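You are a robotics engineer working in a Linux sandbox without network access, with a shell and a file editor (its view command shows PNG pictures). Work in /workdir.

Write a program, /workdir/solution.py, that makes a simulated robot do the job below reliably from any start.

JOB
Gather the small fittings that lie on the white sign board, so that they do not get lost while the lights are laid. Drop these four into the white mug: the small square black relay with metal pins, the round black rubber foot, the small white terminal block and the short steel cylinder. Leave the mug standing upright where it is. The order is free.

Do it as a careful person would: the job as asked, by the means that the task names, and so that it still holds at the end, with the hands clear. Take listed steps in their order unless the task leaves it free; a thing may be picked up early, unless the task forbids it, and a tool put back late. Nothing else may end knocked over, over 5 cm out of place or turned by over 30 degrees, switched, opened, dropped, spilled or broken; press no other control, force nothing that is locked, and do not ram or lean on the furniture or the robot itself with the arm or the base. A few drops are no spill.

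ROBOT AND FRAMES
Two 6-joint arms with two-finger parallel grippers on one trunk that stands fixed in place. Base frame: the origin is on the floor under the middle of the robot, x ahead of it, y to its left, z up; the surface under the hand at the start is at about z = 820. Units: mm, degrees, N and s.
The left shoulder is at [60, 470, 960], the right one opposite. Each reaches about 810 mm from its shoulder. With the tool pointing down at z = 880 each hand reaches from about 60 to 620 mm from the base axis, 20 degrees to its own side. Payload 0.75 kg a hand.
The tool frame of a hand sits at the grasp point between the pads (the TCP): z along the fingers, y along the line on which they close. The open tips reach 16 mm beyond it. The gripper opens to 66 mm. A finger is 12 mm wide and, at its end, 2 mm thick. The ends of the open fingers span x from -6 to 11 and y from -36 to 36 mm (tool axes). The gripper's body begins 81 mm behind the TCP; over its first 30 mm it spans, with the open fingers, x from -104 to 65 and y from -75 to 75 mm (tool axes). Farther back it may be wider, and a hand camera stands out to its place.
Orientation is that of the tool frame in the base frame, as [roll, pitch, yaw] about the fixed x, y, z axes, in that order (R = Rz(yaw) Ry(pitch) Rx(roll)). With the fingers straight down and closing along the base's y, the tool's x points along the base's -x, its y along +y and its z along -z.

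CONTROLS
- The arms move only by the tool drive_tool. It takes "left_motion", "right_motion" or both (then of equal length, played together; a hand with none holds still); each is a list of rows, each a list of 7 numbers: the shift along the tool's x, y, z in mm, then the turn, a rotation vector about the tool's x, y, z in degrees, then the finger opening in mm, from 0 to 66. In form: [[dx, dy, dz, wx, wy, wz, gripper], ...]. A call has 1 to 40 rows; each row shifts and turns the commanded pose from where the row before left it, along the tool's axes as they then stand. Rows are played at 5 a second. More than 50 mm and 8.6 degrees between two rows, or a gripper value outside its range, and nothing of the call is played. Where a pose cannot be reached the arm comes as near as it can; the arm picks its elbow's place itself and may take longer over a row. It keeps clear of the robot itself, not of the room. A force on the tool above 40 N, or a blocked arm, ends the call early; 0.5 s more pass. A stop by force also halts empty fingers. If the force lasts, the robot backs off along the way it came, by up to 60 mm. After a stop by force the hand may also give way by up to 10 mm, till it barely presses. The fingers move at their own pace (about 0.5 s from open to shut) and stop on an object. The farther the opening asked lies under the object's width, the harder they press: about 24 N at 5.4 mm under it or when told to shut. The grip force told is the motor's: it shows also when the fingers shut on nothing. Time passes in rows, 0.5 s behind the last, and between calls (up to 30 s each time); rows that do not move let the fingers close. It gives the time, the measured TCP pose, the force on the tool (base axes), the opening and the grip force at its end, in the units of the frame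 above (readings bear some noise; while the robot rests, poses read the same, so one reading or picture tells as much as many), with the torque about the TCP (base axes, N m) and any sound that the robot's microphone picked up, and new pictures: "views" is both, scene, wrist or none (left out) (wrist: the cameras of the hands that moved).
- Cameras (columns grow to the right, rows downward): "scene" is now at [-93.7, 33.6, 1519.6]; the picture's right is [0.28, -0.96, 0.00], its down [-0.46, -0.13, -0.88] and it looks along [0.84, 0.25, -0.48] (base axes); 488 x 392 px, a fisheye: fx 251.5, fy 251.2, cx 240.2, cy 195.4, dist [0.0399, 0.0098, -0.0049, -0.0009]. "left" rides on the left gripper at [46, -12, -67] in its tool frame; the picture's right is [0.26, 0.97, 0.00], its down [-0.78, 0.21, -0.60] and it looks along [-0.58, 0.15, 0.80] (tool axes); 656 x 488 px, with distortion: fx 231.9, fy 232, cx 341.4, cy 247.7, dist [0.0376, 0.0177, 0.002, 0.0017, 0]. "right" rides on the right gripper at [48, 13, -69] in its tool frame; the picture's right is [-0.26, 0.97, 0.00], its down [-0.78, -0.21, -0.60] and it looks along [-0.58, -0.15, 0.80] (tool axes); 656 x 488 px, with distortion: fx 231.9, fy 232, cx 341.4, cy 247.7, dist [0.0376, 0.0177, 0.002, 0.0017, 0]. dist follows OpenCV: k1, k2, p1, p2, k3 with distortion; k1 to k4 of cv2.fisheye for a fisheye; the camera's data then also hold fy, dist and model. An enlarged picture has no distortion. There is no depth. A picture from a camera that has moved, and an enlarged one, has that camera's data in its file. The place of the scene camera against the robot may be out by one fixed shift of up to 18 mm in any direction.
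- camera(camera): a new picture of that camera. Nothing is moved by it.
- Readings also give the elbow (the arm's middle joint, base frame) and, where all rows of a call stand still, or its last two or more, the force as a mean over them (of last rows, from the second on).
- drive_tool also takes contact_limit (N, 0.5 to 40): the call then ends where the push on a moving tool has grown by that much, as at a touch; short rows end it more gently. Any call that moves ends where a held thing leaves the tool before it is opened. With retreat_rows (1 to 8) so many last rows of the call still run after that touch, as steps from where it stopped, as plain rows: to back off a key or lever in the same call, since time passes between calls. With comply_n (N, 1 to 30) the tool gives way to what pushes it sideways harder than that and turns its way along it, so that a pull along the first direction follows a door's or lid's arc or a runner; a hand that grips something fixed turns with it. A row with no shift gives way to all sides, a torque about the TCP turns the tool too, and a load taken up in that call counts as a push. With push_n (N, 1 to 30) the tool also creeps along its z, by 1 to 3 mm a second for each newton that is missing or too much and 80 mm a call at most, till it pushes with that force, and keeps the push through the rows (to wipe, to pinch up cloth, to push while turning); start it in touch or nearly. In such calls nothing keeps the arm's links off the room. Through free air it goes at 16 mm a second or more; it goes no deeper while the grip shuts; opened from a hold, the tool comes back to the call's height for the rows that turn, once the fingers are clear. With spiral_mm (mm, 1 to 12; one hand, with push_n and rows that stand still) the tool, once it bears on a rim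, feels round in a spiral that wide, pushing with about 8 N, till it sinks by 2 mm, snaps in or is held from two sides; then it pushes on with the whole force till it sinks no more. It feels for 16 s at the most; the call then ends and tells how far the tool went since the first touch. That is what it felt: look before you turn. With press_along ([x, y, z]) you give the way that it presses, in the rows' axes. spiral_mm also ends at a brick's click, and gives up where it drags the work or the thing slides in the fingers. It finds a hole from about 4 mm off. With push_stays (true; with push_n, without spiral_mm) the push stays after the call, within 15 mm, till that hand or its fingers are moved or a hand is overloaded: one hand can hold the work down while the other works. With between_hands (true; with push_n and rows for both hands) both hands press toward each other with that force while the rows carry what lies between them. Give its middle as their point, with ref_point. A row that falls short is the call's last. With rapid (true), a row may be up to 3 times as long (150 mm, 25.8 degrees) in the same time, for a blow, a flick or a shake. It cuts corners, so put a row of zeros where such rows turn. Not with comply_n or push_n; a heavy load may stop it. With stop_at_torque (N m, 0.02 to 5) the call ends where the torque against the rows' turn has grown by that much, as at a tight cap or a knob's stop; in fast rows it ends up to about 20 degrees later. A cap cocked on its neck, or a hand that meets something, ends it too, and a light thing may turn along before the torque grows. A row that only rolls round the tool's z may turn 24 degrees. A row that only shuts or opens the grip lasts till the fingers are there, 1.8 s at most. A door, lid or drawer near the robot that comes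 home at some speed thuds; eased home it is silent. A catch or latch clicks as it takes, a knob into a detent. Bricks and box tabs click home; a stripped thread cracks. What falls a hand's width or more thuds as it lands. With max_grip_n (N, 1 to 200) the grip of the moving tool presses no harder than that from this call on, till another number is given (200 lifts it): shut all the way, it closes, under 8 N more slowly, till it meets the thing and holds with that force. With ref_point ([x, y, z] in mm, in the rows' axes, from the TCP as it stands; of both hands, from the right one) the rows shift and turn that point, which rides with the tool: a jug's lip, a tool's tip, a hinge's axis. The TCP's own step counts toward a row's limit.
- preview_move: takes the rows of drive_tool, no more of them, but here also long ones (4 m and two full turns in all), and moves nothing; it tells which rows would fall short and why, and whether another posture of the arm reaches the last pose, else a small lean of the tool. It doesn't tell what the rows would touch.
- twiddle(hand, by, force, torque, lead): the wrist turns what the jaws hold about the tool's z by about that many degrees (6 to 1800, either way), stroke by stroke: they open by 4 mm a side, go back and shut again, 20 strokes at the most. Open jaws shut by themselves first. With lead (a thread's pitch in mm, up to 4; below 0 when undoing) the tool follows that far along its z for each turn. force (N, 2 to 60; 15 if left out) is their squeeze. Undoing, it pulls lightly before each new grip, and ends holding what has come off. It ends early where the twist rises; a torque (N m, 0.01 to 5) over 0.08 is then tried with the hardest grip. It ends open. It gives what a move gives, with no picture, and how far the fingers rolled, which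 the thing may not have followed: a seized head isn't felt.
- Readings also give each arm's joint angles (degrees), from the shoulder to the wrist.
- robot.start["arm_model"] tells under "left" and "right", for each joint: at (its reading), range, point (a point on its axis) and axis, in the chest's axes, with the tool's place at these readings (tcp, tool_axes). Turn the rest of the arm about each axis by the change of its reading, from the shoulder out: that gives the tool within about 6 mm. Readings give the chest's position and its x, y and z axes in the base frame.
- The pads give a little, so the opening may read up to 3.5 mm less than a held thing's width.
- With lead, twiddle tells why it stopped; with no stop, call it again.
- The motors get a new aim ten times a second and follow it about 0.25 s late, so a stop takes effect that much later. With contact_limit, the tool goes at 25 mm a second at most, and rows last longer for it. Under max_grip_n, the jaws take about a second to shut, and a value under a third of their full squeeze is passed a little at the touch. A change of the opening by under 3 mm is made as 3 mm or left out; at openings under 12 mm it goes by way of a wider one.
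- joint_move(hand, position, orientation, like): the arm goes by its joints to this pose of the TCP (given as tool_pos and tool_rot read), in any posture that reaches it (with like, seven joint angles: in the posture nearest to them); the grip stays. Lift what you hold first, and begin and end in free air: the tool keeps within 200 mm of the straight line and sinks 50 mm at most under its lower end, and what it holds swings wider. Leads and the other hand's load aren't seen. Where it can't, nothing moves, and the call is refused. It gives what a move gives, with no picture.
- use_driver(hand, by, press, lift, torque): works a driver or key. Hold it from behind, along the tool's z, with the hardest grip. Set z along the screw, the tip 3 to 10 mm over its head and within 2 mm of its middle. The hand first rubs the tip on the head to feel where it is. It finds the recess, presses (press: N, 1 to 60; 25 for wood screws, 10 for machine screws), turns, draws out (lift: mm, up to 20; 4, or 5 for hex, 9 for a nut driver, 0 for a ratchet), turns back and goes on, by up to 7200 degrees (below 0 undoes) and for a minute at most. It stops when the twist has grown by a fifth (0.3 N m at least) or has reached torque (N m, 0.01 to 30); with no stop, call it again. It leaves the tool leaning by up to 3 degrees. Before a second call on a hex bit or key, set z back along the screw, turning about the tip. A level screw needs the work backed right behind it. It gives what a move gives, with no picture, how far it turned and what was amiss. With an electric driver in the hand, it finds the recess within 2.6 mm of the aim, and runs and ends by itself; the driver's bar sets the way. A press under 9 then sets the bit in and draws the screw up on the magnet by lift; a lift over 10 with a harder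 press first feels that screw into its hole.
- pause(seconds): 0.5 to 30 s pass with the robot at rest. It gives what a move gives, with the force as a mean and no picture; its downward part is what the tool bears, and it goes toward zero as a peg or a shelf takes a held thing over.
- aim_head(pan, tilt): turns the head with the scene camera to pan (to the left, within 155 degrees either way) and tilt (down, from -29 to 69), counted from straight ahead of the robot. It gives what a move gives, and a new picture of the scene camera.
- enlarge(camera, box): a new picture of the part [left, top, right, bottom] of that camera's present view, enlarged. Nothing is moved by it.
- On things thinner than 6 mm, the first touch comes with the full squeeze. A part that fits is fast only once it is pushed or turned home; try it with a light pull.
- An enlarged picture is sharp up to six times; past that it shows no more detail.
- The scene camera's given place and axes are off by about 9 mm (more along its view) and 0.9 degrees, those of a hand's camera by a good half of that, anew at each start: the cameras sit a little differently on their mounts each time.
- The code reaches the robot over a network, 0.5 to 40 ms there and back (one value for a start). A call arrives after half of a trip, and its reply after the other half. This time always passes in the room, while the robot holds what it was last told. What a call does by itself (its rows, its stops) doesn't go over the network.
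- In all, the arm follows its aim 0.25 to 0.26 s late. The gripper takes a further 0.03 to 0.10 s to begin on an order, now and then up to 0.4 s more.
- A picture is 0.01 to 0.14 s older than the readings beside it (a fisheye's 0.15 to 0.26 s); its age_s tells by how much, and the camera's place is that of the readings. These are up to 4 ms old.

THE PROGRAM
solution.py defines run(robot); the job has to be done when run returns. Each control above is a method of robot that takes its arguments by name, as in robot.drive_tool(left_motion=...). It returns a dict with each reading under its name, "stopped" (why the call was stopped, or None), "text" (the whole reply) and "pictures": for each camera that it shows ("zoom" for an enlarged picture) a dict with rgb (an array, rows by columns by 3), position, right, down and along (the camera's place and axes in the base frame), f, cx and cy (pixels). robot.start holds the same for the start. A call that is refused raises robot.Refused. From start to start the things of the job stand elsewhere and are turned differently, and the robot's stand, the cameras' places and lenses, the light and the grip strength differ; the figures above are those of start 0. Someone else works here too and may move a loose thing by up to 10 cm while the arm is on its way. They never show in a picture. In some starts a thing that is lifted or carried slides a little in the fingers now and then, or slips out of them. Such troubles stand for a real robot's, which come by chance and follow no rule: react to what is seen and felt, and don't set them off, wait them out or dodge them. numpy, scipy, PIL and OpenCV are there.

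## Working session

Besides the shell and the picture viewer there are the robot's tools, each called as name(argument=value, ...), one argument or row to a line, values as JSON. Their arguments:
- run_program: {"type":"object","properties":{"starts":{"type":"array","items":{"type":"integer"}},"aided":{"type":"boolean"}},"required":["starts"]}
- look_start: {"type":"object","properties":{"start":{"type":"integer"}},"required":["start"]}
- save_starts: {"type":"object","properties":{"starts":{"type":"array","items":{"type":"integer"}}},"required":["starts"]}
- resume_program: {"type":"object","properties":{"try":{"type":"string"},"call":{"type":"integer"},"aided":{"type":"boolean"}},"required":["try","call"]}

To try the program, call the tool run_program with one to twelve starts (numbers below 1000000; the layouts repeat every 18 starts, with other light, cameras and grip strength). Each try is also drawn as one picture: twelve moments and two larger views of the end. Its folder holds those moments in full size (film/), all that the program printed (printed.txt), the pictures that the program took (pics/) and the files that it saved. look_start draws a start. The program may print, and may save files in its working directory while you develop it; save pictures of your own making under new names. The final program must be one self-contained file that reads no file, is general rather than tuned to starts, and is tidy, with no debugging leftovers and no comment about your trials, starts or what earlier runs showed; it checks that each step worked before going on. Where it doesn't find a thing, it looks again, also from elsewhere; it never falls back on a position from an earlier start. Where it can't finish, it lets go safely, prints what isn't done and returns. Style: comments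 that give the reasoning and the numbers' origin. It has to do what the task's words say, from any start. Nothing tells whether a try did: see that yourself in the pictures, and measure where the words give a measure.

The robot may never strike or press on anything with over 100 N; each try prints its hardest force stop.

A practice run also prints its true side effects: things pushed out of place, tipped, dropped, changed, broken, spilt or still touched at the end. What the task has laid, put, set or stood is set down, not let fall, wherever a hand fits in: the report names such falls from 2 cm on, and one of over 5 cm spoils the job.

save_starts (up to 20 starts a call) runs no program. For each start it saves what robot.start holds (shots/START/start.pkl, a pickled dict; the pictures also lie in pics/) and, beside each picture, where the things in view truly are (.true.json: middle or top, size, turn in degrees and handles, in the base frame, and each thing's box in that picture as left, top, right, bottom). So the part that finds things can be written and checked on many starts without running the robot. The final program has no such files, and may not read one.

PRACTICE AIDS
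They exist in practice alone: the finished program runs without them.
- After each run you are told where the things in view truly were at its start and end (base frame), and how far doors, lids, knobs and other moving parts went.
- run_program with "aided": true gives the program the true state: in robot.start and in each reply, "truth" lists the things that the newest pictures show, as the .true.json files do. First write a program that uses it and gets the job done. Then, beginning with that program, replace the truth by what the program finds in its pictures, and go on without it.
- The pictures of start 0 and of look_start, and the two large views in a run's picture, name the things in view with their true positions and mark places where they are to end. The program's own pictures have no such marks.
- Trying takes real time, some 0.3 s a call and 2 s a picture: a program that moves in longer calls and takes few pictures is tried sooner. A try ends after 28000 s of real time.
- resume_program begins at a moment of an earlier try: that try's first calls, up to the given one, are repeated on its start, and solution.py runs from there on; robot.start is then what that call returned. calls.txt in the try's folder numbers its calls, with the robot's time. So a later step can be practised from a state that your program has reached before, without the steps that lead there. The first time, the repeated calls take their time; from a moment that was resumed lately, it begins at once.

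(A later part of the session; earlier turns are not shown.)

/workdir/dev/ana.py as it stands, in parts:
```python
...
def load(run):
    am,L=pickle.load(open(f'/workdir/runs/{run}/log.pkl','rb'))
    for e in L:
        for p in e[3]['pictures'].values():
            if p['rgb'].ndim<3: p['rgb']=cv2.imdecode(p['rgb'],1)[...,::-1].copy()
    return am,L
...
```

```bash
mkdir -p /workdir/src; cd /workdir/src; cat > a_base.py <<'E'
"""Gather four small fittings from the sign board and drop them into the mug.

The head camera maps the board from enlarged pictures.  Both arms are then
calibrated against that map, because their readings are degrees off.  Each
fitting is looked at again from close by, picked with a grasp that keeps the
hand clear of the mug, and let go inside the mug's mouth.  A fitting that only
the arm far from the mug can reach is first set down where the other arm can
take it.  Lengths are in mm and angles in degrees, in the base frame.
"""
from dataclasses import dataclass, replace

import cv2
import numpy as np
from scipy.ndimage import map_coordinates
from scipy.optimize import least_squares
from scipy.spatial.transform import Rotation

BOARD_Z = 820.0
UP = np.array([0.0, 0.0, 1.0])

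# The mug, as measured: 78 across, 95 high, a 4 mm wall, and a handle 13 wide
# that ends 77 from the axis.
MUG_RADIUS, MUG_WALL, RIM_Z = 39.0, 4.0, BOARD_Z + 95.0
HANDLE_REACH, HANDLE_HALF_WIDTH = 77.0, 6.5

# A finger's pad in the tool frame.  Its end lies 16 beyond the TCP and, as the
# hand cameras show it, runs from x = -3.7 to 6.3; its two long edges spread by
# 0.18 and 0.30 mm, and the finger thickens by 0.33 mm, for each mm farther back.
TIP_Z, TIP_X, PAD_SPREAD, FINGER_TAPER = 16.0, (-3.7, 6.3), (-0.18, 0.30), 0.33
WIDE_OPEN = 66.0


class Setback(Exception):
    """A step did not go as planned; the job goes on after a fresh look."""


# ---------------------------------------------------------------- geometry

def turn(vector):
    """The matrix of a rotation vector."""
    return cv2.Rodrigues(np.radians(np.asarray(vector, float)))[0]


def heading(angle):
    """The level unit vector at this angle from the base's x."""
    return np.array([np.cos(np.radians(angle)), np.sin(np.radians(angle)), 0.0])


def bearing(vector):
    return np.degrees(np.arctan2(vector[1], vector[0]))


def wrap(angle, period=360.0):
    return (angle + period / 2) % period - period / 2


def angle_between(u, v):
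    return np.degrees(np.arccos(np.clip(u @ v / np.sqrt((u @ u) * (v @ v)), -1, 1)))


def angle_about(axis, u, v):
    """The turn about a unit axis that brings u nearest to v."""
    return np.degrees(np.arctan2(np.linalg.det([axis, u, v]), u @ v - (axis @ u) * (axis @ v)))


def tool_axes(pose):
    """The tool's axes at a pose [x, y, z, yaw, lean].

    The fingers close along a level line.  They point down, leaning by `lean`
    toward the heading `yaw`; the hand camera is on the side away from it.
    """
    return turn(UP * pose[3]) @ turn([0, -pose[4], 0]) @ np.diag([-1.0, 1.0, -1.0])


def raised(pose, z):
    return np.array([pose[0], pose[1], z, pose[3], pose[4]])


@dataclass
class Patch:
    """A rectangle of the board as a picture: rows run along x, columns along y."""
    low: np.ndarray
    high: np.ndarray
    step: float

    @classmethod
    def around(cls, xy, half, step):
        return cls(np.asarray(xy[:2]) - half, np.asarray(xy[:2]) + half, step)

    def points(self, z=BOARD_Z):
        x, y = np.meshgrid(*(np.arange(a, b, self.step) for a, b in zip(self.low, self.high)),
                           indexing="ij")
        return np.stack([x, y, np.full_like(x, z)], -1)

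    def place(self, cell):
        return self.low + np.asarray(cell) * self.step

    def cell(self, points):
        return (np.asarray(points)[..., :2] - self.low) / self.step


# What the arms reach of the board in front of the robot, with a margin.
WORK_AREA = Patch(np.array([220.0, -420.0]), np.array([830.0, 480.0]), 1.0)


@dataclass
class View:
    """A picture with its camera's place and axes (columns: right, down, along)."""
    picture: dict
    position: np.ndarray
    axes: np.ndarray

    @classmethod
    def as_read(cls, picture):
        axes = np.column_stack([picture[k] for k in ("right", "down", "along")])
        return cls(picture, np.array(picture["position"], float), axes)

    def corrected(self, error):
        """This view with its camera turned by error[:3] and shifted by error[3:]."""
        return View(self.picture, self.position + error[3:], turn(error[:3]) @ self.axes)

    def rays(self, points):
        """Lines of sight to points, as (right, down) per unit of depth."""
        local = (points - self.position) @ self.axes
        return local[..., :2] / np.maximum(local[..., 2:], 1e-3)

    def meet(self, rays, z=BOARD_Z):
        """Where lines of sight meet the level plane at z."""
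        way = rays @ self.axes[:, :2].T + self.axes[:, 2]
        return self.position + way * (z - self.position[2]) / way[..., 2:]

    def pixels(self, points):
        """Columns and rows of points in the picture, by OpenCV's lens models."""
        p = self.picture
        u, v = np.moveaxis(np.clip(self.rays(points), -3, 3), -1, 0)
        r2 = u * u + v * v + 1e-12
        if p.get("model") == "fisheye":
            t = np.arctan(np.sqrt(r2))
            scale = t * np.polyval(np.r_[p["dist"][::-1], 1], t * t) / np.sqrt(r2)
            u, v = u * scale, v * scale
        elif "dist" in p:
            k1, k2, p1, p2, k3 = p["dist"]
            scale = np.polyval([k3, k2, k1, 1], r2)
            u, v = (u * scale + 2 * p1 * u * v + p2 * (r2 + 2 * u * u),
                    v * scale + 2 * p2 * u * v + p1 * (r2 + 2 * v * v))
        return np.stack([p["f"] * u + p["cx"], p.get("fy", p["f"]) * v + p["cy"]], -1)

    def sample(self, points):
        """The colours at a 2-D array of points, and which of these are in the picture."""
        rgb = self.picture["rgb"]
        at = self.pixels(points).astype(np.float32)
        inside = ((at > 1) & (at < np.array(rgb.shape[1::-1]) - 2)).all(-1)
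        return cv2.remap(rgb, at, None, cv2.INTER_CUBIC, borderMode=cv2.BORDER_REPLICATE), inside

    def box_round(self, points):
        """The box of this picture that `enlarge` needs to show these points."""
        size = np.array(self.picture["rgb"].shape[1::-1])
        at = self.pixels(points).reshape(-1, 2)
        # Enlarging by more than six times adds no detail, so a box is never smaller.
        half = np.clip((at.max(0) - at.min(0)) / 2, size / 12, size / 2)
        middle = np.clip((at.max(0) + at.min(0)) / 2, half, size - half)
        return [int(round(v)) for v in np.r_[middle - half, middle + half]]


def box_corners(xy, half, top=BOARD_Z):
    """The corners of a square box that stands on the board."""
    return np.array([[xy[0] + a, xy[1] + b, z] for a in (-half, half) for b in (-half, half)
                     for z in (BOARD_Z, top)])


def grey(rgb):
    return cv2.cvtColor(rgb, cv2.COLOR_RGB2GRAY)


def blur(image, sigma):
    return cv2.GaussianBlur(image, (0, 0), sigma)


def disc(diameter):
    size = int(round(diameter)) | 1
    return cv2.getStructuringElement(cv2.MORPH_ELLIPSE, (size, size))


E
cat > b_arm.py <<'E'
# -------------------------------------------------------------------- arms

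class Arm:
    """One arm: kinematics, calibration and precise motion despite joint friction."""

    JOINTS = [0, 1, 3, 4, 5, 6]     # the third of the seven readings is no joint
    # From shoulder to wrist the straight arm measures 606.  Close to that, the
    # joints' friction reads as some 40 N on the tool and would stop a move.
    MAX_STRETCH = 590.0
    # At this height the whole hand passes 45 mm or more over the mug's rim.
    TRAVEL_Z = RIM_Z + 65.0

    def __init__(self, robot, side):
        self.robot, self.side = robot, side
        start, model = robot.start, robot.start["arm_model"][side]
        chest, frame = np.array(start["chest position"]), np.array(start["chest axes"])
        self.at = np.array(model["at"])[self.JOINTS]
        self.limits = np.array(model["range"])[self.JOINTS]
        self.pivots = np.array(model["point"])[self.JOINTS] @ frame + chest
        self.spins = np.array(model["axis"])[self.JOINTS] @ frame
        self.spins /= np.linalg.norm(self.spins, axis=1, keepdims=True)
        self.tcp = np.array(model["tcp"]) @ frame + chest
        self.axes = Rotation.from_matrix((np.array(model["tool_axes"]) @ frame).T).as_matrix()
        self.shoulder = self.pivots[1]
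        self.hand_length = np.linalg.norm(self.tcp - self.pivots[4])
        # Parked beside its shoulder, the arm hides nothing of the work area from the head.
        self.park_pose = np.array([330.0, self.shoulder[1] * 1.08, 1060.0, 0.0, 0.0])

        self.offsets = np.zeros(6)      # true joint angles less the readings
        position, axes = self._read(start)
        self.lens = View.as_read(start["pictures"][side])
        self.told_mount = (axes.T @ (self.lens.position - position), axes.T @ self.lens.axes)
        self.mount = self.told_mount    # the camera's place and axes in the tool frame

        # How far the command must lead each joint that turns forward (+1) or
        # back (-1).  These first values are typical; every move refines them.
        self.lead = {1: np.array([0.15, 0.0, 0.2, 0.15, 0.5, 0.3]),
                     -1: np.array([-0.15, -2.2, -1.3, -0.15, -0.4, -0.3])}
        self.sense = np.ones(6)
        self.command = None             # commanded joint angles, None while unknown
        self.goal = None
        self.opening = WIDE_OPEN

    def forward(self, angles):
        """The TCP and the tool's axes at these joint angles."""
        position, axes = self.tcp, self.axes
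        for pivot, spin, by in zip(self.pivots[::-1], self.spins[::-1], (angles - self.at)[::-1]):
            rotation = turn(spin * by)
            position, axes = pivot + rotation @ (position - pivot), rotation @ axes
        return position, axes

    def inverse(self, position, axes):
        """The joint angles, elbow up and wrist bent down, that give a tool pose."""
        spins, elbow, wrist0 = self.spins, self.pivots[2], self.pivots[4]
        wrist = position + axes @ self.axes.T @ (wrist0 - self.tcp) - self.shoulder
        upper, fore = elbow - self.shoulder, wrist0 - elbow
        a, b = np.linalg.norm(upper), np.linalg.norm(fore)
        bend = np.degrees(np.arccos(np.clip((wrist @ wrist - a * a - b * b) / (2 * a * b), -1, 1)))
        by = np.zeros(6)
        by[0] = angle_about(spins[0], wrist0 - self.shoulder, wrist)
        by[2] = bend - angle_between(upper, fore)
        by[1] = angle_about(spins[1], upper + turn(spins[2] * by[2]) @ fore,
                            turn(-spins[0] * by[0]) @ wrist)
        rest = (turn(spins[0] * by[0]) @ turn(spins[1] * by[1]) @ turn(spins[2] * by[2])).T \
            @ axes @ self.axes.T
        fingers = self.axes[:, 2]
        by[4] = angle_between(fore, rest @ fingers) - angle_between(fore, fingers)
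        by[3] = angle_about(spins[3], turn(spins[4] * by[4]) @ fingers, rest @ fingers)
        rest = (turn(spins[3] * by[3]) @ turn(spins[4] * by[4])).T @ rest
        by[5] = angle_about(spins[5], self.axes[:, 0], rest @ self.axes[:, 0])
        return wrap(self.at + by)

    def outward(self, xy):
        """The heading from the shoulder to a place."""
        return bearing(np.asarray(xy[:2]) - self.shoulder[:2])

    def wrist(self, pose):
        return pose[:3] - self.hand_length * tool_axes(pose)[:, 2]

    def stretch(self, pose):
        return np.linalg.norm(self.wrist(pose) - self.shoulder)

    def within_reach(self, pose):
        """The pose, drawn level toward the shoulder as far as the arm's length asks."""
        out = self.wrist(pose) - self.shoulder
        level = np.hypot(out[0], out[1])
        excess = max(0.0, level - np.sqrt(self.MAX_STRETCH ** 2 - out[2] ** 2))
        return pose - np.r_[out[:2] / level * excess, 0, 0, 0]

    def is_comfortable(self, pose):
        """Whether the joints hold a pose well inside their ranges, the wrist not straight."""
        angles = self.inverse(pose[:3], tool_axes(pose))
        return bool(angles[4] > 20 and abs(angles[3]) < 80 and (angles > self.limits[:, 0] + 8).all()
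                    and (angles < self.limits[:, 1] - 8).all())

    def true_pose(self):
        return self.forward(self.angles + self.offsets)

    def angles_of(self, picture):
        """The joint readings at which a picture of the hand camera was taken."""
        told = View.as_read(picture)
        axes = told.axes @ self.told_mount[1].T
        return self.inverse(told.position - axes @ self.told_mount[0], axes)

    def view(self, picture, angles=None):
        """A picture of the hand camera with the camera's true place."""
        angles = self.angles_of(picture) if angles is None else angles
        position, axes = self.forward(angles + self.offsets)
        return View(picture, position + axes @ self.mount[0], axes @ self.mount[1])

    def look(self):
        return self.view(self.robot.camera(camera=self.side)["pictures"][self.side])

    def look_at(self, points):
        """An enlarged view of these points."""
        box = self.view(self.lens.picture, self.angles).box_round(points)
        return self.view(self.robot.enlarge(camera=self.side, box=box)["pictures"]["zoom"])

    def _read(self, reply):
        position = np.array(reply[self.side + "_tool_pos"])
        axes = Rotation.from_euler("xyz", reply[self.side + "_tool_rot"], degrees=True).as_matrix()
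        self.angles = self.inverse(position, axes)      # finer than the rounded joint readings
        self.width = reply[self.side + "_width"]
        return position, axes

    def _synchronise(self):
        """Make the commanded pose known: rows are relative to it, and a stop changes it."""
        self.sense = np.array([1, -1, -1, 1, 1, 1])     # the shoulder and elbow bear the arm
        self.command = self.angles + self._leads() / 2
        position, axes = self.forward(self.command)
        self._read(self.robot.joint_move(
            hand=self.side, position=position.tolist(), like=np.insert(self.command, 2, 0).tolist(),
            orientation=Rotation.from_matrix(axes).as_euler("xyz", degrees=True).tolist()))
        position, axes = self.true_pose()
        outward = self.outward(position)
        yaw = outward + wrap(bearing(axes[:, 1]) - 90 - outward)
        self.goal = np.r_[position, yaw, np.degrees(np.arcsin(axes[:, 2] @ heading(yaw)))]

    def _leads(self):
        return np.where(self.sense > 0, self.lead[1], self.lead[-1])

    def _rows_to(self, command):
        """Rows from the present command to a new one, each within drive_tool's limits."""
        (p0, r0), (p1, r1) = self.forward(self.command), self.forward(command)
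        spin = Rotation.from_matrix(r0.T @ r1).as_rotvec(degrees=True)
        count = int(max(np.linalg.norm(p1 - p0) / 48, np.linalg.norm(spin) / 8.4)) + 1
        self.command = command
        return [np.r_[(r0 @ turn(spin * i / count)).T @ (p1 - p0) / count, spin / count,
                      self.opening].tolist() for i in range(count)]

    def _play(self, rows):
        for first in range(0, len(rows), 40):
            reply = self.robot.drive_tool(**{self.side + "_motion": rows[first:first + 40]})
            self._read(reply)
            if reply["stopped"]:
                self.command = None
                raise Setback(f"the {self.side} arm stopped: {reply['stopped']}")

    def move(self, *poses, step=30.0, free=True):
        """Go through poses in straight lines, by at most `step` mm a row.

        Each joint sticks until its command leads it by a degree or two, so that
        lead is added in the sense in which the joint has to turn.  A move that
        ends in free air measures the leads anew.
        """
        if self.command is None:
            self._synchronise()
        rows, last = [], self.angles.copy()
        for pose in poses:
            change = pose - self.goal
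            count = int(max(np.linalg.norm(change[:3]) / step, np.abs(change[3:]).max() / 6)) + 1
            for part in np.arange(1, count + 1) / count:
                between = self.within_reach(self.goal + change * part)
                wanted = self.inverse(between[:3], tool_axes(between)) - self.offsets
                turning = np.abs(wanted - last) > 0.1   # less is under 1 mm at the tool
                self.sense = np.where(turning, np.sign(wanted - last), self.sense)
                last = np.where(turning, wanted, last)
                rows += self._rows_to(last + self._leads())
            self.goal = np.array(pose, float)
        self._play(rows + [[0] * 6 + [self.opening]])   # a still row lets the arm come to rest
        if free:
            for sense in (1, -1):
                self.lead[sense] = np.where(self.sense == sense, self.command - self.angles,
                                            self.lead[sense])

    def miss(self):
        """From where the TCP is to where it was sent."""
        return self.within_reach(self.goal)[:3] - self.true_pose()[0]

    def settle(self, tolerance):
        """Repeat the last move until the TCP is this near to its goal."""
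        for _ in range(4):
            if np.linalg.norm(self.miss()) > tolerance:
                self.move(self.goal)

    def grip(self, opening):
        self.opening = float(opening)
        self._play([[0] * 6 + [self.opening]] * 2)

    def rise(self):
        """Straight up to the travel height, if the hand is lower."""
        if self.command is None:
            self._synchronise()
        if self.goal[2] < self.TRAVEL_Z - 1:
            self.move(raised(self.goal, self.TRAVEL_Z), step=15.0)

    def park(self):
        self.rise()
        if not np.allclose(self.goal, self.park_pose):
            self.move(self.park_pose)


class Head:
    """The scene camera, kept in one pose so that one correction holds for all its pictures."""

    def __init__(self, robot):
        self.robot = robot
        self.error = np.zeros(6)
        # The camera sits about 105 behind the base and 665 over the board.
        middle = (WORK_AREA.low + WORK_AREA.high) / 2 + [105, 0]
        reply = robot.aim_head(pan=float(bearing(middle)), tilt=float(bearing([middle[0], 665])))
        self.lens = View.as_read(reply["pictures"]["scene"])

    def look_at(self, points):
        """An enlarged view of these points."""
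        box = self.lens.corrected(self.error).box_round(points)
        return self.view(self.robot.enlarge(camera="scene", box=box)["pictures"]["zoom"])

    def view(self, picture):
        return View.as_read(picture).corrected(self.error)

    def survey(self):
        """Overlapping views of the work area, each enlarged about five times."""
        xs, ys = (np.linspace(a, b, 2 * n + 1)[1::2]
                  for a, b, n in zip(WORK_AREA.low, WORK_AREA.high, (3, 4)))
        return [self.look_at(box_corners((x, y), 135)) for x in xs for y in ys]


def top_view(views, patch, z=BOARD_Z):
    """The plane at z as seen from straight above, and which of it the views cover.

    Overlapping views differ in exposure, so they fade into each other.
    """
    points = patch.points(z)
    total, weights = np.zeros(points.shape, np.float32), np.zeros(points.shape[:2], np.float32)
    for view in views:
        colours, inside = view.sample(points)
        weight = np.minimum(cv2.distanceTransform(inside.astype(np.uint8), cv2.DIST_C, 3), 200) ** 2
        total += colours * weight[..., None]
        weights += weight
    return (total / np.maximum(weights, 1e-6)[..., None]).round().astype(np.uint8), weights > 0


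E
cat > c_cal.py <<'E'
# ------------------------------------------------------------- calibration

def find_camera_mount(arm):
    """Place the hand camera by the dark, open fingertips that it sees against the board.

    The camera may sit 15 mm from where it is said to.  The ends and the far
    edges of the two pads are true outlines from any such place, so the shift
    that lays them on the outline in the picture is the mount's error.
    """
    back = np.linspace(1, 16, 8)
    edge = np.r_[[(x, TIP_Z) for x in np.linspace(TIP_X[0] + 1, TIP_X[1] - 1, 8)],
                 np.c_[TIP_X[0] + PAD_SPREAD[0] * back, TIP_Z - back]]
    outline = np.array([(x, side * arm.width / 2, z) for side in (-1, 1) for x, z in edge])
    position, axes = arm.true_pose()
    view = arm.look_at(position + np.r_[outline * [1, 1.4, 1], outline + [22, 0, 0]] @ axes.T)
    shade = cv2.medianBlur(grey(view.picture["rgb"]), 5)
    dark = cv2.threshold(shade, 0, 1, cv2.THRESH_BINARY_INV + cv2.THRESH_OTSU)[1]
    dark = cv2.morphologyEx(dark, cv2.MORPH_OPEN, disc(7))      # lettering is thinner
    outside = (cv2.distanceTransform(1 - dark, cv2.DIST_L2, 5)
               - cv2.distanceTransform(dark, cv2.DIST_L2, 5) + dark - 0.5)
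    in_tool = View(view.picture, *arm.told_mount)

    def gaps(shift):
        at = in_tool.pixels(outline - shift[..., None, :])
        return map_coordinates(outside, [at[..., 1], at[..., 0]], order=1, cval=50)

    grid = np.stack(np.meshgrid(*[np.arange(-18, 18.1, 1.5)] * 3), -1).reshape(-1, 3)
    first = grid[np.minimum(np.abs(gaps(grid)), 15).mean(-1).argmin()]
    fit = least_squares(gaps, first, loss="soft_l1", f_scale=2)
    if np.abs(fit.fun).mean() > 4:      # px; about 0.7 mm at the tips
        return None
    return arm.told_mount[0] + fit.x, arm.told_mount[1]


def markings(rgb):
    """Fine detail of a top view, free of exposure and of soft shadows."""
    level = np.log(grey(rgb).astype(np.float32) + 8)
    return blur(level, 1) - blur(level, 5)


def match_markings(board_map, view, search):
    """Pair lettering in a hand's view with the same in the head's map, within `search` mm.

    Returns board points: where the map has each mark, and where the view has it.
    """
    rgb, usable = top_view([view], WORK_AREA)
    if not usable.any():
        return np.zeros((2, 0, 3))
    # Fingers and other dark things are not part of the flat board.
    usable &= cv2.medianBlur(grey(rgb), 11) > 0.6 * np.percentile(grey(rgb)[usable], 75)
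    half, pairs, detail = 20, [], markings(rgb)
    usable = cv2.erode(usable.astype(np.uint8), np.ones((2 * half + 1,) * 2), borderValue=0)
    for row, col in np.argwhere(usable[::half, ::half]) * half:
        mark = detail[row - half:row + half + 1, col - half:col + half + 1]
        if mark.std() < 0.02:           # plain board
            continue
        top, left = max(0, row - half - search), max(0, col - half - search)
        fit = cv2.matchTemplate(board_map[top:row + half + search + 1, left:col + half + search + 1],
                                mark, cv2.TM_CCOEFF_NORMED)
        i, j = np.unravel_index(fit.argmax(), fit.shape)
        if fit[i, j] > 0.6 and 0 < i < fit.shape[0] - 1 and 0 < j < fit.shape[1] - 1:
            # The top of a parabola through three values is finer than a pixel.
            fine = [(a - c) / (2 * (a - 2 * b + c) - 1e-9)
                    for a, b, c in (fit[i - 1:i + 2, j], fit[i, j - 1:j + 2])]
            pairs.append([np.add(fine, [top + i + half, left + j + half]), [row, col]])
    places = WORK_AREA.place(np.reshape(pairs, (-1, 2, 2)))
    return np.insert(places, 2, BOARD_Z, axis=2).transpose(1, 0, 2)


class Calibration:
    """Finds the arms' joint offsets and the cameras' errors from the board's lettering.

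    The board is flat at a known height, so a mark that the head and a hand both
    see ties their lines of sight together.  The unknowns are held near zero by
    their usual sizes: about a degree and 12 mm for the head, under a degree
    for the arm's first joints, three for its wrist, half a degree for a mount.
    """

    USUAL = np.r_[[0.9] * 3, [12] * 3, ([1, 0.6, 0.6, 3, 3, 3] + [0.5] * 3) * 2]

    def __init__(self, head, arms, survey):
        self.head, self.arms = head, arms
        self.map_view = survey[0]
        self.board_map = markings(top_view(survey, WORK_AREA)[0])
        self.mounts = {arm: arm.told_mount for arm in arms}
        self.values = np.zeros(len(self.USUAL))
        self.pairs = []

    def _apply(self, values):
        self.head.error = values[:6]
        tips = np.array([0, 0, TIP_Z])
        for arm, own in zip(self.arms, values[6:].reshape(2, 9)):
            # The mount turns about the fingertips, which stay where the camera saw them.
            place, axes = self.mounts[arm]
            arm.offsets = own[:6]
            arm.mount = (tips + turn(own[6:]) @ (place - tips), turn(own[6:]) @ axes)

    def _misfits(self, values):
        """In pixels of the hand cameras."""
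        self._apply(values)
        head = self.head.view(self.map_view.picture)
        return [(arm.view(picture, angles).rays(head.meet(head_rays)) - hand_rays) * picture["f"]
                for arm, picture, angles, head_rays, hand_rays in self.pairs]

    def _solve(self, scales):
        for scale in scales:
            def weighed(values):
                misfit = np.concatenate(self._misfits(values)).ravel()
                # Cauchy's loss: marks on raised things and wrong pairs count for little.
                return np.r_[np.sign(misfit) * np.sqrt(np.log1p((misfit / scale) ** 2)),
                             values / self.USUAL]
            self.values = least_squares(weighed, self.values, x_scale=self.USUAL, max_nfev=12).x

    def add(self, arm, picture):
        """Take a picture of a hand camera into the fit; tells whether it was of use."""
        before, known, angles = self.values, self.pairs, arm.angles_of(picture)
        # A first picture may be 70 mm off: 6 degrees over 400 mm, and the head's error.
        first = all(pair[0] is not arm for pair in known)
        for search, scales in ((70, (20, 6)), (20, (3,)), (5, (1,)))[0 if first else 1:]:
            self._apply(self.values)
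            # The map was drawn with the head as read; see the view the same way.
            view, head = arm.view(picture, angles), self.head.view(self.map_view.picture)
            to_map = self.map_view.axes @ head.axes.T
            below = np.r_[view.position[:2], BOARD_Z]
            view = View(picture, self.map_view.meet(head.rays(below)) + to_map @ (view.position - below),
                        to_map @ view.axes)
            in_map, in_view = match_markings(self.board_map, view, search)
            self.pairs = known + [(arm, picture, angles, self.map_view.rays(in_map), view.rays(in_view))]
            self._solve(scales)
        agreeing = np.linalg.norm(self._misfits(self.values)[-1], axis=1) < 1.5
        if agreeing.sum() < max(12, len(agreeing) / 2):
            self.values, self.pairs = before, known
            self._apply(before)
            return False
        return True

    def run(self, arm):
        """Look at the board from poses that turn every joint.  Returns the pictures."""
        mount, pictures, used = None, [], 0
        side = np.sign(arm.shoulder[1])
        arm.opening = WIDE_OPEN
        # x, y toward the arm's own side, z, yaw from outward, lean; the last two are spares.
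        for x, y, z, yaw, lean in ((300, 260, 1050, 0, 0), (330, 60, 990, 35, 8), (430, 60, 990, 0, 28),
                                   (450, 220, 985, -55, 5), (330, 150, 985, -10, -8),
                                   (350, 330, 1020, -40, 0), (280, 100, 1020, 20, 0)):
            if used >= 5 and mount:
                break
            arm.move(np.array([x, y * side, z, arm.outward((x, y * side)) + yaw * side, lean]))
            mount = mount or find_camera_mount(arm)
            self.mounts[arm] = mount or arm.told_mount
            pictures.append(arm.look().picture)
            used += self.add(arm, pictures[-1])
        if used < 2 or not mount:
            raise Setback(f"the {arm.side} arm could not be calibrated against the board")
        return pictures


E
cd /workdir; cat > dev/t_arm.py <<'E'
import pickle,numpy as np,time
exec(open('/workdir/src/a_base.py').read());exec(open('/workdir/src/b_arm.py').read())
class R: pass
for s in (0,2,9):
  r=R();r.start=pickle.load(open(f'/workdir/shots/{s}/start.pkl','rb'))
  for h in ('left','right'):
    a=Arm(r,h);print(a.angles.round(2),a.at)
    e=[];t=time.time()
    for k in range(200):
        q=np.random.uniform([-10,-20,35,-70,20,-150],[75,60,130,70,115,150]);p,A=a.forward(q);q2=a.inverse(p,A);p2,A2=a.forward(q2);e.append([np.abs(q-q2).max(),np.linalg.norm(p-p2),np.abs(A-A2).max()*57])
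    print(np.max(e,0),(time.time()-t)/200)
E
python3 dev/t_arm.py
```

```text
[-5.086e+01  2.940e+00  8.060e+01 -4.000e-02  9.855e+01 -5.088e+01] [-5.087e+01  2.920e+00  8.060e+01 -4.000e-02  9.854e+01 -5.090e+01]
[0.18362562 0.33240611 0.09110125] 0.0003112268447875977
[6.0710e+01 2.0600e+01 5.3750e+01 6.0000e-02 1.0625e+02 6.0570e+01] [6.0700e+01 2.0670e+01 5.3640e+01 9.0000e-02 1.0632e+02 6.0600e+01]
[0.22926735 0.35916405 0.09389296] 0.0003110027313232422
[38.04 -2.87 85.38  0.1  98.11 37.91] [ 3.809e+01 -2.880e+00  8.539e+01  7.000e-02  9.808e+01  3.794e+01]
[0.22079029 0.33249475 0.0888002 ] 0.0003154516220092773
[6.1990e+01 3.2360e+01 3.4450e+01 6.0000e-02 1.1401e+02 6.1870e+01] [6.2020e+01 3.2330e+01 3.4490e+01 1.0000e-02 1.1401e+02 6.1860e+01]
[0.28170475 0.3321055  0.08784901] 0.0003132748603820801
[ 3.782e+01 -3.780e+00  8.641e+01 -5.000e-02  9.795e+01  3.768e+01] [ 3.788e+01 -3.710e+00  8.632e+01 -5.000e-02  9.802e+01  3.777e+01]
[0.22681125 0.26676985 0.09267059] 0.00031516432762145996
[ 6.1760e+01  2.9430e+01  3.9600e+01 -8.0000e-02  1.1184e+02  6.1570e+01] [ 6.1720e+01  2.9400e+01  3.9590e+01 -3.0000e-02  1.1185e+02  6.1600e+01]
[0.2341151  0.20666965 0.08582404] 0.0003104078769683838
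```

```bash
cd /workdir/src; python3 - <<'E'
s=open('c_cal.py').read()
a=s.index('def match_markings');b=s.index('    # Fingers and other dark')
s=s[:a]+'''def match_markings(board_map, rgb, usable, search):
    """Pair lettering in a hand's top view with the same in the head's map, within `search` mm.

    Returns board points: where the map has each mark, and where the top view has it.
    """
'''+s[b:]
a=s.index('            # The map was drawn with');b=s.index('            self._solve(scales)\n        agreeing')
s=s[:a]+'''            view = arm.view(picture, angles)
            rgb, usable = view.sample(self._on_board(WORK_AREA.points()))
            in_map, in_view = match_markings(self.board_map, rgb, usable, search)
            self.pairs = known + [(arm, picture, angles, self.map_view.rays(in_map),
                                   view.rays(self._on_board(in_view)))]
'''+s[b:]
s=s.replace('''    def _misfits(self''','''    def _on_board(self, points):
        """Where points of the map, which was drawn with the head as read, truly lie."""
        return self.head.view(self.map_view.picture).meet(self.map_view.rays(points))

    def _misfits(self''')
open('c_cal.py','w').write(s)
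E
cat > e_plan.py <<'E'
# ---------------------------------------------------------------- planning

def grid_in(low, high, pitch=12.0):
    spans = [np.linspace(a, b, int((b - a) / pitch) + 2) for a, b in zip(low, high)]
    return np.stack(np.meshgrid(*spans), -1).reshape(-1, 3)


def finger_points(opening):
    """Points on both fingers, in the tool frame; they widen over their last 66 mm."""
    points = []
    for back in np.arange(0, 97, 4.0):
        run = min(back, 66)
        for x in np.linspace(*(np.add(TIP_X, np.multiply(PAD_SPREAD, run))), 3):
            for y in (opening / 2, opening / 2 + 2 + FINGER_TAPER * run):
                points += [(x, y, TIP_Z - back), (x, -y, TIP_Z - back)]
    return np.array(points)


# The rest of the hand in the tool frame: the fingers' rail, the housing on one
# side of it, and on the other side the camera, wide enough for either hand's.
BODY_POINTS = np.vstack([grid_in((-35, -75, -111), (40, 75, -81)),
                         grid_in((-104, -28, -135), (-35, 28, -81)),
                         grid_in((36, -26, -90), (66, 26, -56))])


def gap(sideways, above):
    """The distance from an upright thing, given that from its side and that above its top."""
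    return np.hypot(np.maximum(sideways, 0), np.maximum(above, 0)).min()


def gap_to_mug(points, mug):
    offset = points[:, :2] - mug.xy
    wall = np.abs(np.linalg.norm(offset, axis=1) - MUG_RADIUS + MUG_WALL / 2) - MUG_WALL / 2
    least = gap(wall, points[:, 2] - RIM_Z)
    near = points[:, 2] < RIM_Z + 40
    if len(mug.handle_yaws) and near.any():
        ways = np.array([heading(yaw)[:2] for yaw in mug.handle_yaws])
        along = np.clip(offset[near] @ ways.T, MUG_RADIUS + HANDLE_HALF_WIDTH, HANDLE_REACH - HANDLE_HALF_WIDTH)
        aside = np.linalg.norm(offset[near, None] - along[..., None] * ways, axis=-1).min(1)
        least = min(least, gap(aside - HANDLE_HALF_WIDTH, points[near, 2] - (RIM_Z - 6)))
    return least


def shortfall(value, enough, unit):
    """A cost that is zero from `enough` on and one at a `unit` less."""
    return (max(0.0, enough - value) / unit) ** 2


@dataclass
class Plan:
    arm: Arm
    pose: np.ndarray
    opening: float
    cost: float


def grasp_pose(part, yaw, lean):
    """The pose that centres the pads on a part, their lowest corner just over the board."""
    axes = tool_axes([0, 0, 0, yaw, lean])
    pad = np.array([(x, 0, TIP_Z - back) for back in np.arange(0, 24.0)
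                    for x in np.linspace(*np.add(TIP_X, np.multiply(PAD_SPREAD, back)), 7)]) @ axes.T
    z = BOARD_Z + part.shape.tip_height - pad[:, 2].min()
    touching = pad[pad[:, 2] + z < BOARD_Z + part.shape.height]
    return np.r_[part.xy - touching[:, :2].mean(0), z, yaw, lean]


def way_down(arm, pose, points):
    """Points of the hand at a pose and on the way down to it."""
    turned = points @ tool_axes(pose).T
    return np.vstack([turned + arm.within_reach(raised(pose, pose[2] + up))[:3] for up in (0, 30, 60)])


def grasp_cost(arm, pose, opening, mug, others):
    """How unwelcome a grasp is; infinite where the hand could touch something."""
    if arm.stretch(pose) > arm.MAX_STRETCH or not arm.is_comfortable(pose):
        return np.inf
    fingers, body = way_down(arm, pose, finger_points(opening)), way_down(arm, pose, BODY_POINTS)
    hand = np.vstack([fingers, body])
    to_mug, to_board = gap_to_mug(hand, mug), body[:, 2].min() - BOARD_Z
    to_parts = min([gap(np.linalg.norm(hand[:, :2] - other.xy, axis=1) - other.shape.radius,
                        hand[:, 2] - BOARD_Z - other.shape.height) for other in others], default=99)
    # The calibrated hand is within 2 or 3 mm of where it is thought to be.
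    if to_mug < 6 or to_parts < 2 or to_board < 15:
        return np.inf
    return (shortfall(to_mug, 30, 8) + shortfall(to_parts, 12, 4) + shortfall(to_board, 35, 12)
            + shortfall(-arm.stretch(pose), -555, 15) + (pose[4] / 22) ** 2
            + (wrap(pose[3] - arm.outward(pose)) / 110) ** 2)


def plan_grasp(arm, part, mug, others):
    """The best grasp of a part by this arm, or None."""
    outward, best = arm.outward(part.xy), None
    if part.shape.grip_yaws:
        # Closing fingers turn a light part square to them from 20 degrees off.
        yaws = [(outward + wrap(part.yaw + face + flip + off - outward), (off / 9) ** 2 + extra)
                for face, extra in part.shape.grip_yaws for flip in (90, -90) for off in (0, -10, 10, -20, 20)]
    else:
        yaws = [(outward + off, 0) for off in range(-105, 106, 15)]
    for yaw, askew in yaws:
        for lean in range(-30, 46, 5) if abs(yaw - outward) <= 115 else ():
            pose = grasp_pose(part, yaw, lean)
            for opening, narrow in ((52, 0), (38, 1.5)):
                if best is None or askew + narrow + (lean / 22) ** 2 < best.cost:
                    cost = askew + narrow + grasp_cost(arm, pose, opening, mug, others)
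                    if cost < (best.cost if best else np.inf):
                        best = Plan(arm, pose, opening, cost)
    return best


def plan_drop(arm, mug):
    """The best pose in which this arm can let go inside the mug's mouth, or None."""
    best, opening = None, 30.0
    hand = np.vstack([finger_points(opening), BODY_POINTS])
    yaw = arm.outward(mug.xy)
    for lean in range(0, 41, 4):
        tips = tool_axes([0, 0, 0, yaw, lean]) @ [np.mean(TIP_X), 0, TIP_Z]
        # The deeper the tips, the shorter the fall.  Leaning fingers fit best
        # with their tips ahead of the mug's axis.
        for depth in range(28, 0, -4):
            for ahead in (0, 4, 8):
                pose = np.r_[np.r_[mug.xy, RIM_Z - depth] + ahead * heading(yaw) - tips, yaw, lean]
                cost = (28 - depth) / 8 + ahead / 10 + (lean / 30) ** 2 + shortfall(-arm.stretch(pose), -555, 15)
                if ((best is None or cost < best.cost) and arm.stretch(pose) <= arm.MAX_STRETCH
                        and gap_to_mug(way_down(arm, pose, hand), mug) >= 8):
                    best = Plan(arm, pose, opening, cost)
    return best


E
cat > ../dev/wrap.py <<'E'
import pickle as _pk, time as _tm
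class Spy:
    def __init__(s,r): s.r=r;s.start=r.start;s.Refused=r.Refused;s.truth={};s.log=[];s._t(r.start);s.last=r.start;s.tag=''
    def _t(s,rep):
        t=rep.get('truth') or []
        if isinstance(t,dict): t=t.get('things',[])
        for x in t: s.truth[x['name']]=x
    def __getattr__(s,n):
        def f(**k):
            rep=getattr(s.r,n)(**k);s._t(rep)
            if 'clock' in rep: s.last=rep
            if rep.get('stopped'): print('   STOP',n,rep['stopped'])
            return rep
        return f
    def keep(s,tag,view,**k):
        p=dict(view.picture);p['rgb']=cv2.imencode('.png',p['rgb'])[1]
        s.log.append(dict(tag=tag,picture=p,position=view.position,axes=view.axes,truth=dict(s.truth),**k))
    def save(s): _pk.dump(s.log,open('log.pkl','wb'))
np.set_printoptions(precision=1,suppress=True,linewidth=200)
E
cat > ../dev/exp3.py <<'E'
from types import SimpleNamespace as NS
SH={'small black relay':NS(height=9,radius=15,tip_height=2,grip_yaws=[(0,0)]),'rubber bumper':NS(height=9,radius=10,tip_height=2,grip_yaws=[]),
    'terminal block':NS(height=12,radius=13,tip_height=3,grip_yaws=[(0,0),(90,0)]),'steel sign standoff':NS(height=19,radius=10,tip_height=5,grip_yaws=[])}
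def tipz(arm):
    p,A=arm.true_pose();return ((finger_points(arm.width)@A.T+p)[:,2].min()-BOARD_Z)
def run(robot):
    robot=Spy(robot)
    try: main(robot)
    finally: robot.save()
def main(robot):
    t0=_tm.time()
    arms=[Arm(robot,s) for s in ('left','right')]
    for a in arms: a.park()
    head=Head(robot);sv=head.survey();cal=Calibration(head,arms,sv);pics={}
    for a in arms:
        pics[a]=cal.run(a);a.park()
        print(a.side,'n',[len(p[3]) for p in cal.pairs if p[0] is a],'off',a.offsets,'mount',a.mount[0]-a.told_mount[0],'lead',a.lead[1],a.lead[-1])
    print('head',head.error,'res',[round(np.median(np.linalg.norm(m,axis=1)),2) for m in cal._misfits(cal.values)],round(_tm.time()-t0))
    for v in sv: robot.keep('survey',head.view(v.picture))
    for a in arms:
        for p in pics[a]: robot.keep('cal',a.view(p),side=a.side)
    T=robot.truth;m=T['mug'];hd=np.array(m['handles'][0][:2])-m['centre'][:2];hy=m['yaw']
    mug=NS(xy=np.array(m['centre'][:2])-19*heading(hy)[:2],handle_yaws=[hy])
    parts={n:NS(xy=np.array(T[n]['centre'][:2]),yaw=T[n]['yaw'],shape=SH[n]) for n in SH if n in T}
    drops={a:plan_drop(a,mug) for a in arms};print('drop',[(d.pose,round(d.cost,1)) if d else None for d in drops.values()])
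    for n in list(parts):
        pt=parts.pop(n);plans=[plan_grasp(a,pt,mug,list(parts.values())) for a in arms]
        print(n,[(p.pose,p.opening,round(p.cost,1)) if p else None for p in plans])
        plans=sorted([p for p in plans if p],key=lambda p:p.cost+(drops[p.arm].cost if drops[p.arm] else 50))
        if not plans: continue
        P=plans[0];a=P.arm;box=box_corners(pt.xy,35,BOARD_Z+20)
        try:
            for b in arms:
                if b is not a: b.park()
            a.opening=P.opening
            a.move(raised(P.pose,a.TRAVEL_Z));print('  travel miss',a.miss());robot.keep('high',a.look_at(box),name=n,side=a.side,tool=a.true_pose(),width=a.width)
            a.move(raised(P.pose,P.pose[2]+45),step=15);m0=a.miss();a.settle(2);print('  hover miss',m0,a.miss(),robot.last[a.side+'_contact_force'])
            robot.keep('hover',a.look_at(box),name=n,side=a.side,tool=a.true_pose(),width=a.width)
            a.move(raised(P.pose,P.pose[2]+6),step=8);m0=a.miss();a.settle(1.2);print('  low miss',m0,a.miss())
            out=[]
            for dz in (3,0,-2,-4,-6,-8,-10):
                a.move(raised(P.pose,P.pose[2]-pt.shape.tip_height+dz),free=False);out.append((dz,round(tipz(a),1),robot.last[a.side+'_contact_force'][2]))
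            print('  touch',[tuple(map(float,o)) for o in out])
            a.move(raised(P.pose,P.pose[2]+10));a.move(P.pose,step=5);a.settle(1.0);print('  grasp miss',a.miss(),'tip',round(tipz(a),1))
            robot.keep('low',a.look_at(box),name=n,side=a.side,tool=a.true_pose(),width=a.width)
            a.grip(0);w=a.width;D=drops[a]
            if not D:
                print('  width',w);a.grip(P.opening);a.rise();parts[n]=pt;continue
            a.rise();print('  width',w,a.width)
            a.move(raised(D.pose,a.TRAVEL_Z));robot.keep('overmug',a.look(),name=n,side=a.side,tool=a.true_pose(),width=a.width)
            robot.keep('headmug',head.look_at(box_corners(mug.xy,80,RIM_Z)),name=n)
            a.move(raised(D.pose,RIM_Z+30),step=12);a.settle(2);a.move(D.pose,step=8);print('  drop miss',a.miss(),a.width);a.grip(D.opening);a.rise()
        except Setback as e:
            print('SETBACK',e);a.opening=50;a.rise()
    a=min([d for d in drops.values() if d],key=lambda d:d.cost).arm
    for b in arms:
        if b is not a: b.park()
    a.opening=66;o=a.outward(mug.xy);a.move(np.r_[mug.xy+10*heading(o)[:2],a.TRAVEL_Z,o,drops[a].pose[4]])
    robot.keep('inmug',a.look_at(box_corners(mug.xy,45,RIM_Z)),side=a.side,tool=a.true_pose(),width=a.width)
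    a.park();print('time',round(_tm.time()-t0))
E
cd ..; cat src/a_base.py src/b_arm.py src/c_cal.py src/e_plan.py dev/wrap.py dev/exp3.py > solution.py; python3 -c "import solution"
```

```text
(no output)
```

run_program(
  starts=[2],
  aided=true,
)

```text
start 2: the program ran to its end; ended at 202 s after 171 calls; force stops 0; side effects: none; picture: runs/004_start2/film.png
truly, at the start (base frame, mm): small black relay middle [574.0, 195.0, 824.0], turned 17.0 degrees; mug middle [461.0, 118.0, 867.0], turned -126.0 degrees; terminal block middle [518.0, -1.0, 826.0], turned -157.0 degrees; rubber bumper middle [511.0, 273.0, 824.0], turned 28.0 degrees; steel sign standoff middle [570.0, -56.0, 829.0], turned -133.0 degrees; curled blue liner scrap middle [405.0, -319.0, 834.0], its own corners [[438.0, -392.0, 837.0], [435.0, -289.0, 829.0], [439.0, -287.0, 827.0], [438.0, -387.0, 837.0]], 66% lying open; self-adhesive light strip middle [534.0, -290.0, 829.0], its own corners [[502.0, -295.0, 821.0], [881.0, -155.0, 823.0], [881.0, -155.0, 829.0], [501.0, -299.0, 821.0]], 98% lying open; blue backing liner middle [535.0, -290.0, 829.0], its own corners [[462.0, -279.0, 826.0], [880.0, -154.0, 823.0], [880.0, -154.0, 829.0], [461.0, -283.0, 822.0]], 99% lying open
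truly, at the end (base frame, mm): small black relay middle [608.0, 250.0, 824.0], turned 16.0 degrees; mug middle [461.0, 118.0, 867.0], turned -126.0 degrees; terminal block middle [517.0, 2.0, 826.0], turned -158.0 degrees; rubber bumper middle [472.0, 131.0, 831.0], turned 12.0 degrees; curled blue liner scrap middle [405.0, -319.0, 834.0], its own corners [[438.0, -392.0, 837.0], [435.0, -289.0, 829.0], [439.0, -287.0, 827.0], [438.0, -387.0, 837.0]], 66% lying open; self-adhesive light strip middle [534.0, -290.0, 829.0], its own corners [[502.0, -295.0, 821.0], [881.0, -155.0, 823.0], [881.0, -155.0, 829.0], [501.0, -299.0, 821.0]], 98% lying open; blue backing liner middle [535.0, -290.0, 829.0], its own corners [[462.0, -279.0, 826.0], [880.0, -154.0, 823.0], [880.0, -154.0, 829.0], [461.0, -283.0, 822.0]], 99% lying open
truly, parts that move: black smartphone side button slides from 0 (shut) to 1 (open) mm: -0 at the start, -0 to -0 on the way, -0 at the end
left n [84, 127, 67, 90, 147] off [-0.2  0.1  0.2  0.9 -1.3  0.7] mount [ 7.5  5.8 -3.1] lead [ 0.2 -0.3  0.7  0.1  0.2  0.4] [ 0.1 -1.  -1.1 -0.2 -0.5  0.1]
right n [97, 111, 62, 133, 154] off [ 0.8 -0.   0.4 -2.  -2.1 -2.3] mount [-7.6  0.7  8.9] lead [ 0.1 -0.1 -0.4  0.1  0.4  0.2] [ 0.1 -1.4 -0.9 -0.2 -0.3  0.2]
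head [ 0.6  0.3 -0.4  7.  -3.5  5.6] res [np.float64(0.58), np.float64(0.36), np.float64(0.45), np.float64(0.27), np.float64(0.51), np.float64(0.59), np.float64(0.37), np.float64(2.08), np.float64(0.29), np.float64(0.85)] 84
drop [(array([473.2, 132.5, 911. , -39.2,   0. ]), 1.0), None]
small black relay [(array([572.9, 198.6, 839. , -73. ,  30. ]), 52, np.float64(2.7)), None]
  travel miss [0.1 0.1 0.3]
  hover miss [4.1 0.3 4.4] [-0.7  1.1 -0.5] [10.7, -3.7, 2.7]
  low miss [-0.  -0.6  0. ] [-0.  -0.6  0. ]
  touch [(3.0, 1.5, 5.6), (0.0, 0.5, 5.6), (-2.0, -0.7, 7.2), (-4.0, -0.7, 9.0), (-6.0, -0.9, 14.6), (-8.0, -0.8, 15.1), (-10.0, -0.7, 16.0)]
  grasp miss [0.9 1.1 0.8] tip 1.1
  width 0.0 0.0
  drop miss [-1.1  0.8 -3.6] 0.0
rubber bumper [(array([512.4, 272.4, 838. , -23.6,   0. ]), 52, np.float64(0.0)), None]
  travel miss [ 2.3  0.3 -0.5]
  hover miss [-3.3  0.3 -3.3] [-0.6 -0.   1.6] [1.2, 0.2, -6.9]
  low miss [ 1.1  0.4 -0.7] [1.2 0.1 0. ]
  touch [(3.0, 4.0, 5.5), (0.0, 1.2, 4.5), (-2.0, 0.3, 5.4), (-4.0, -2.2, 8.3), (-6.0, -2.2, 11.2), (-8.0, -2.3, 15.1), (-10.0, -2.3, 17.2)]
  grasp miss [1.3 0.3 0.3] tip 1.6
  width 15.2 15.2
  drop miss [-0.1  0.9 -2. ] 15.2
terminal block [None, (array([515. ,  -2.3, 840. ,  23. ,  30. ]), 52, np.float64(2.9))]
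  travel miss [1.1 1.5 3.2]
  hover miss [-0.7 -2.5  3.5] [ 0.3 -2.2 -2. ] [-20.5, -23.5, -0.6]
  low miss [-2.1 -1.7 -8.2] [1.  0.2 2.3]
  touch [(3.0, 4.9, 4.5), (0.0, 2.0, 3.3), (-2.0, 0.4, 6.6), (-4.0, -0.0, 8.7), (-6.0, -0.1, 10.5), (-8.0, -0.1, 11.4), (-10.0, 0.2, 13.9)]
  grasp miss [-0.2 -1.8 -3. ] tip 5.8
  width 15.8
steel sign standoff [None, (array([568.6, -57.1, 842. ,  39.1,  30. ]), 52, np.float64(1.9))]
  travel miss [ 1.  -0.7  6.7]
  hover miss [ 0.1 -0.  -5.3] [-0.1 -0.6 -1.5] [12.6, 10.5, -5.2]
  low miss [-0.9  0.9 -2. ] [-0.2 -0.   0.1]
  touch [(3.0, 2.9, 6.4), (0.0, 1.3, 1.7), (-2.0, 1.3, 3.0), (-4.0, 0.6, 10.5), (-6.0, 0.6, 8.6), (-8.0, 0.5, 13.1), (-10.0, 0.6, 13.5)]
  grasp miss [ 0.  -0.4 -0.1] tip 5.1
  width 17.7
time 307
```

```bash
cd /workdir; cat > dev/exp4.py <<'E'
def run(robot):
    robot=Spy(robot);np.set_printoptions(precision=2)
    a=Arm(robot,'left');a.move(np.array([600,300,1000,-17,20.]));a.move(np.array([600,300,900,-17,20.]),step=10)
    out=[]
    def go(dq,n=1,still=1):
        rows=[]
        for i in range(n): rows+=a._rows_to(a.command+np.array(dq)/n)
        a._play(rows+[[0]*6+[66]]*still);out.append(np.r_[a.command,a.angles,robot.last['left_contact_force']])
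    for j,st,n in ((1,.25,14),(2,.25,10),(4,.2,7),(0,.1,7)):
        e=np.eye(6)[j]
        for s in (-1,1):
            for i in range(n): go(e*s*st)
    for j in (1,2):
        e=np.eye(6)[j]
        for s in (-3,3,-3,3): go(e*s)
        for s in (-3,3,-3,3): go(e*s,6)
        for i in range(3): go(e*0,1,5)
    np.save('steps.npy',out)
E
cat src/a_base.py src/b_arm.py dev/wrap.py dev/exp4.py > solution.py
```

```text
(no output)
```

run_program(
  starts=[4],
)

```text
start 4: the program ran to its end; ended at 111 s after 101 calls; force stops 0; side effects: none; picture: runs/005_start4/film.png
truly, at the start (base frame, mm): small black relay middle [516.0, 255.0, 825.0], turned -150.0 degrees; mug middle [596.0, 165.0, 867.0], turned 93.0 degrees; terminal block middle [514.0, 18.0, 826.0], turned -5.0 degrees; rubber bumper middle [535.0, 58.0, 824.0], turned -149.0 degrees; steel sign standoff middle [607.0, -17.0, 829.0], turned -94.0 degrees
truly, at the end (base frame, mm): small black relay middle [516.0, 255.0, 825.0], turned -150.0 degrees; mug middle [596.0, 165.0, 867.0], turned 93.0 degrees; terminal block middle [514.0, 18.0, 826.0], turned -5.0 degrees; rubber bumper middle [535.0, 58.0, 824.0], turned -149.0 degrees; steel sign standoff middle [607.0, -17.0, 829.0], turned -94.0 degrees; black smartphone middle [743.0, 77.0, 825.0], turned -134.0 degrees; silver foil pouch middle [865.0, 112.0, 825.0]
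```

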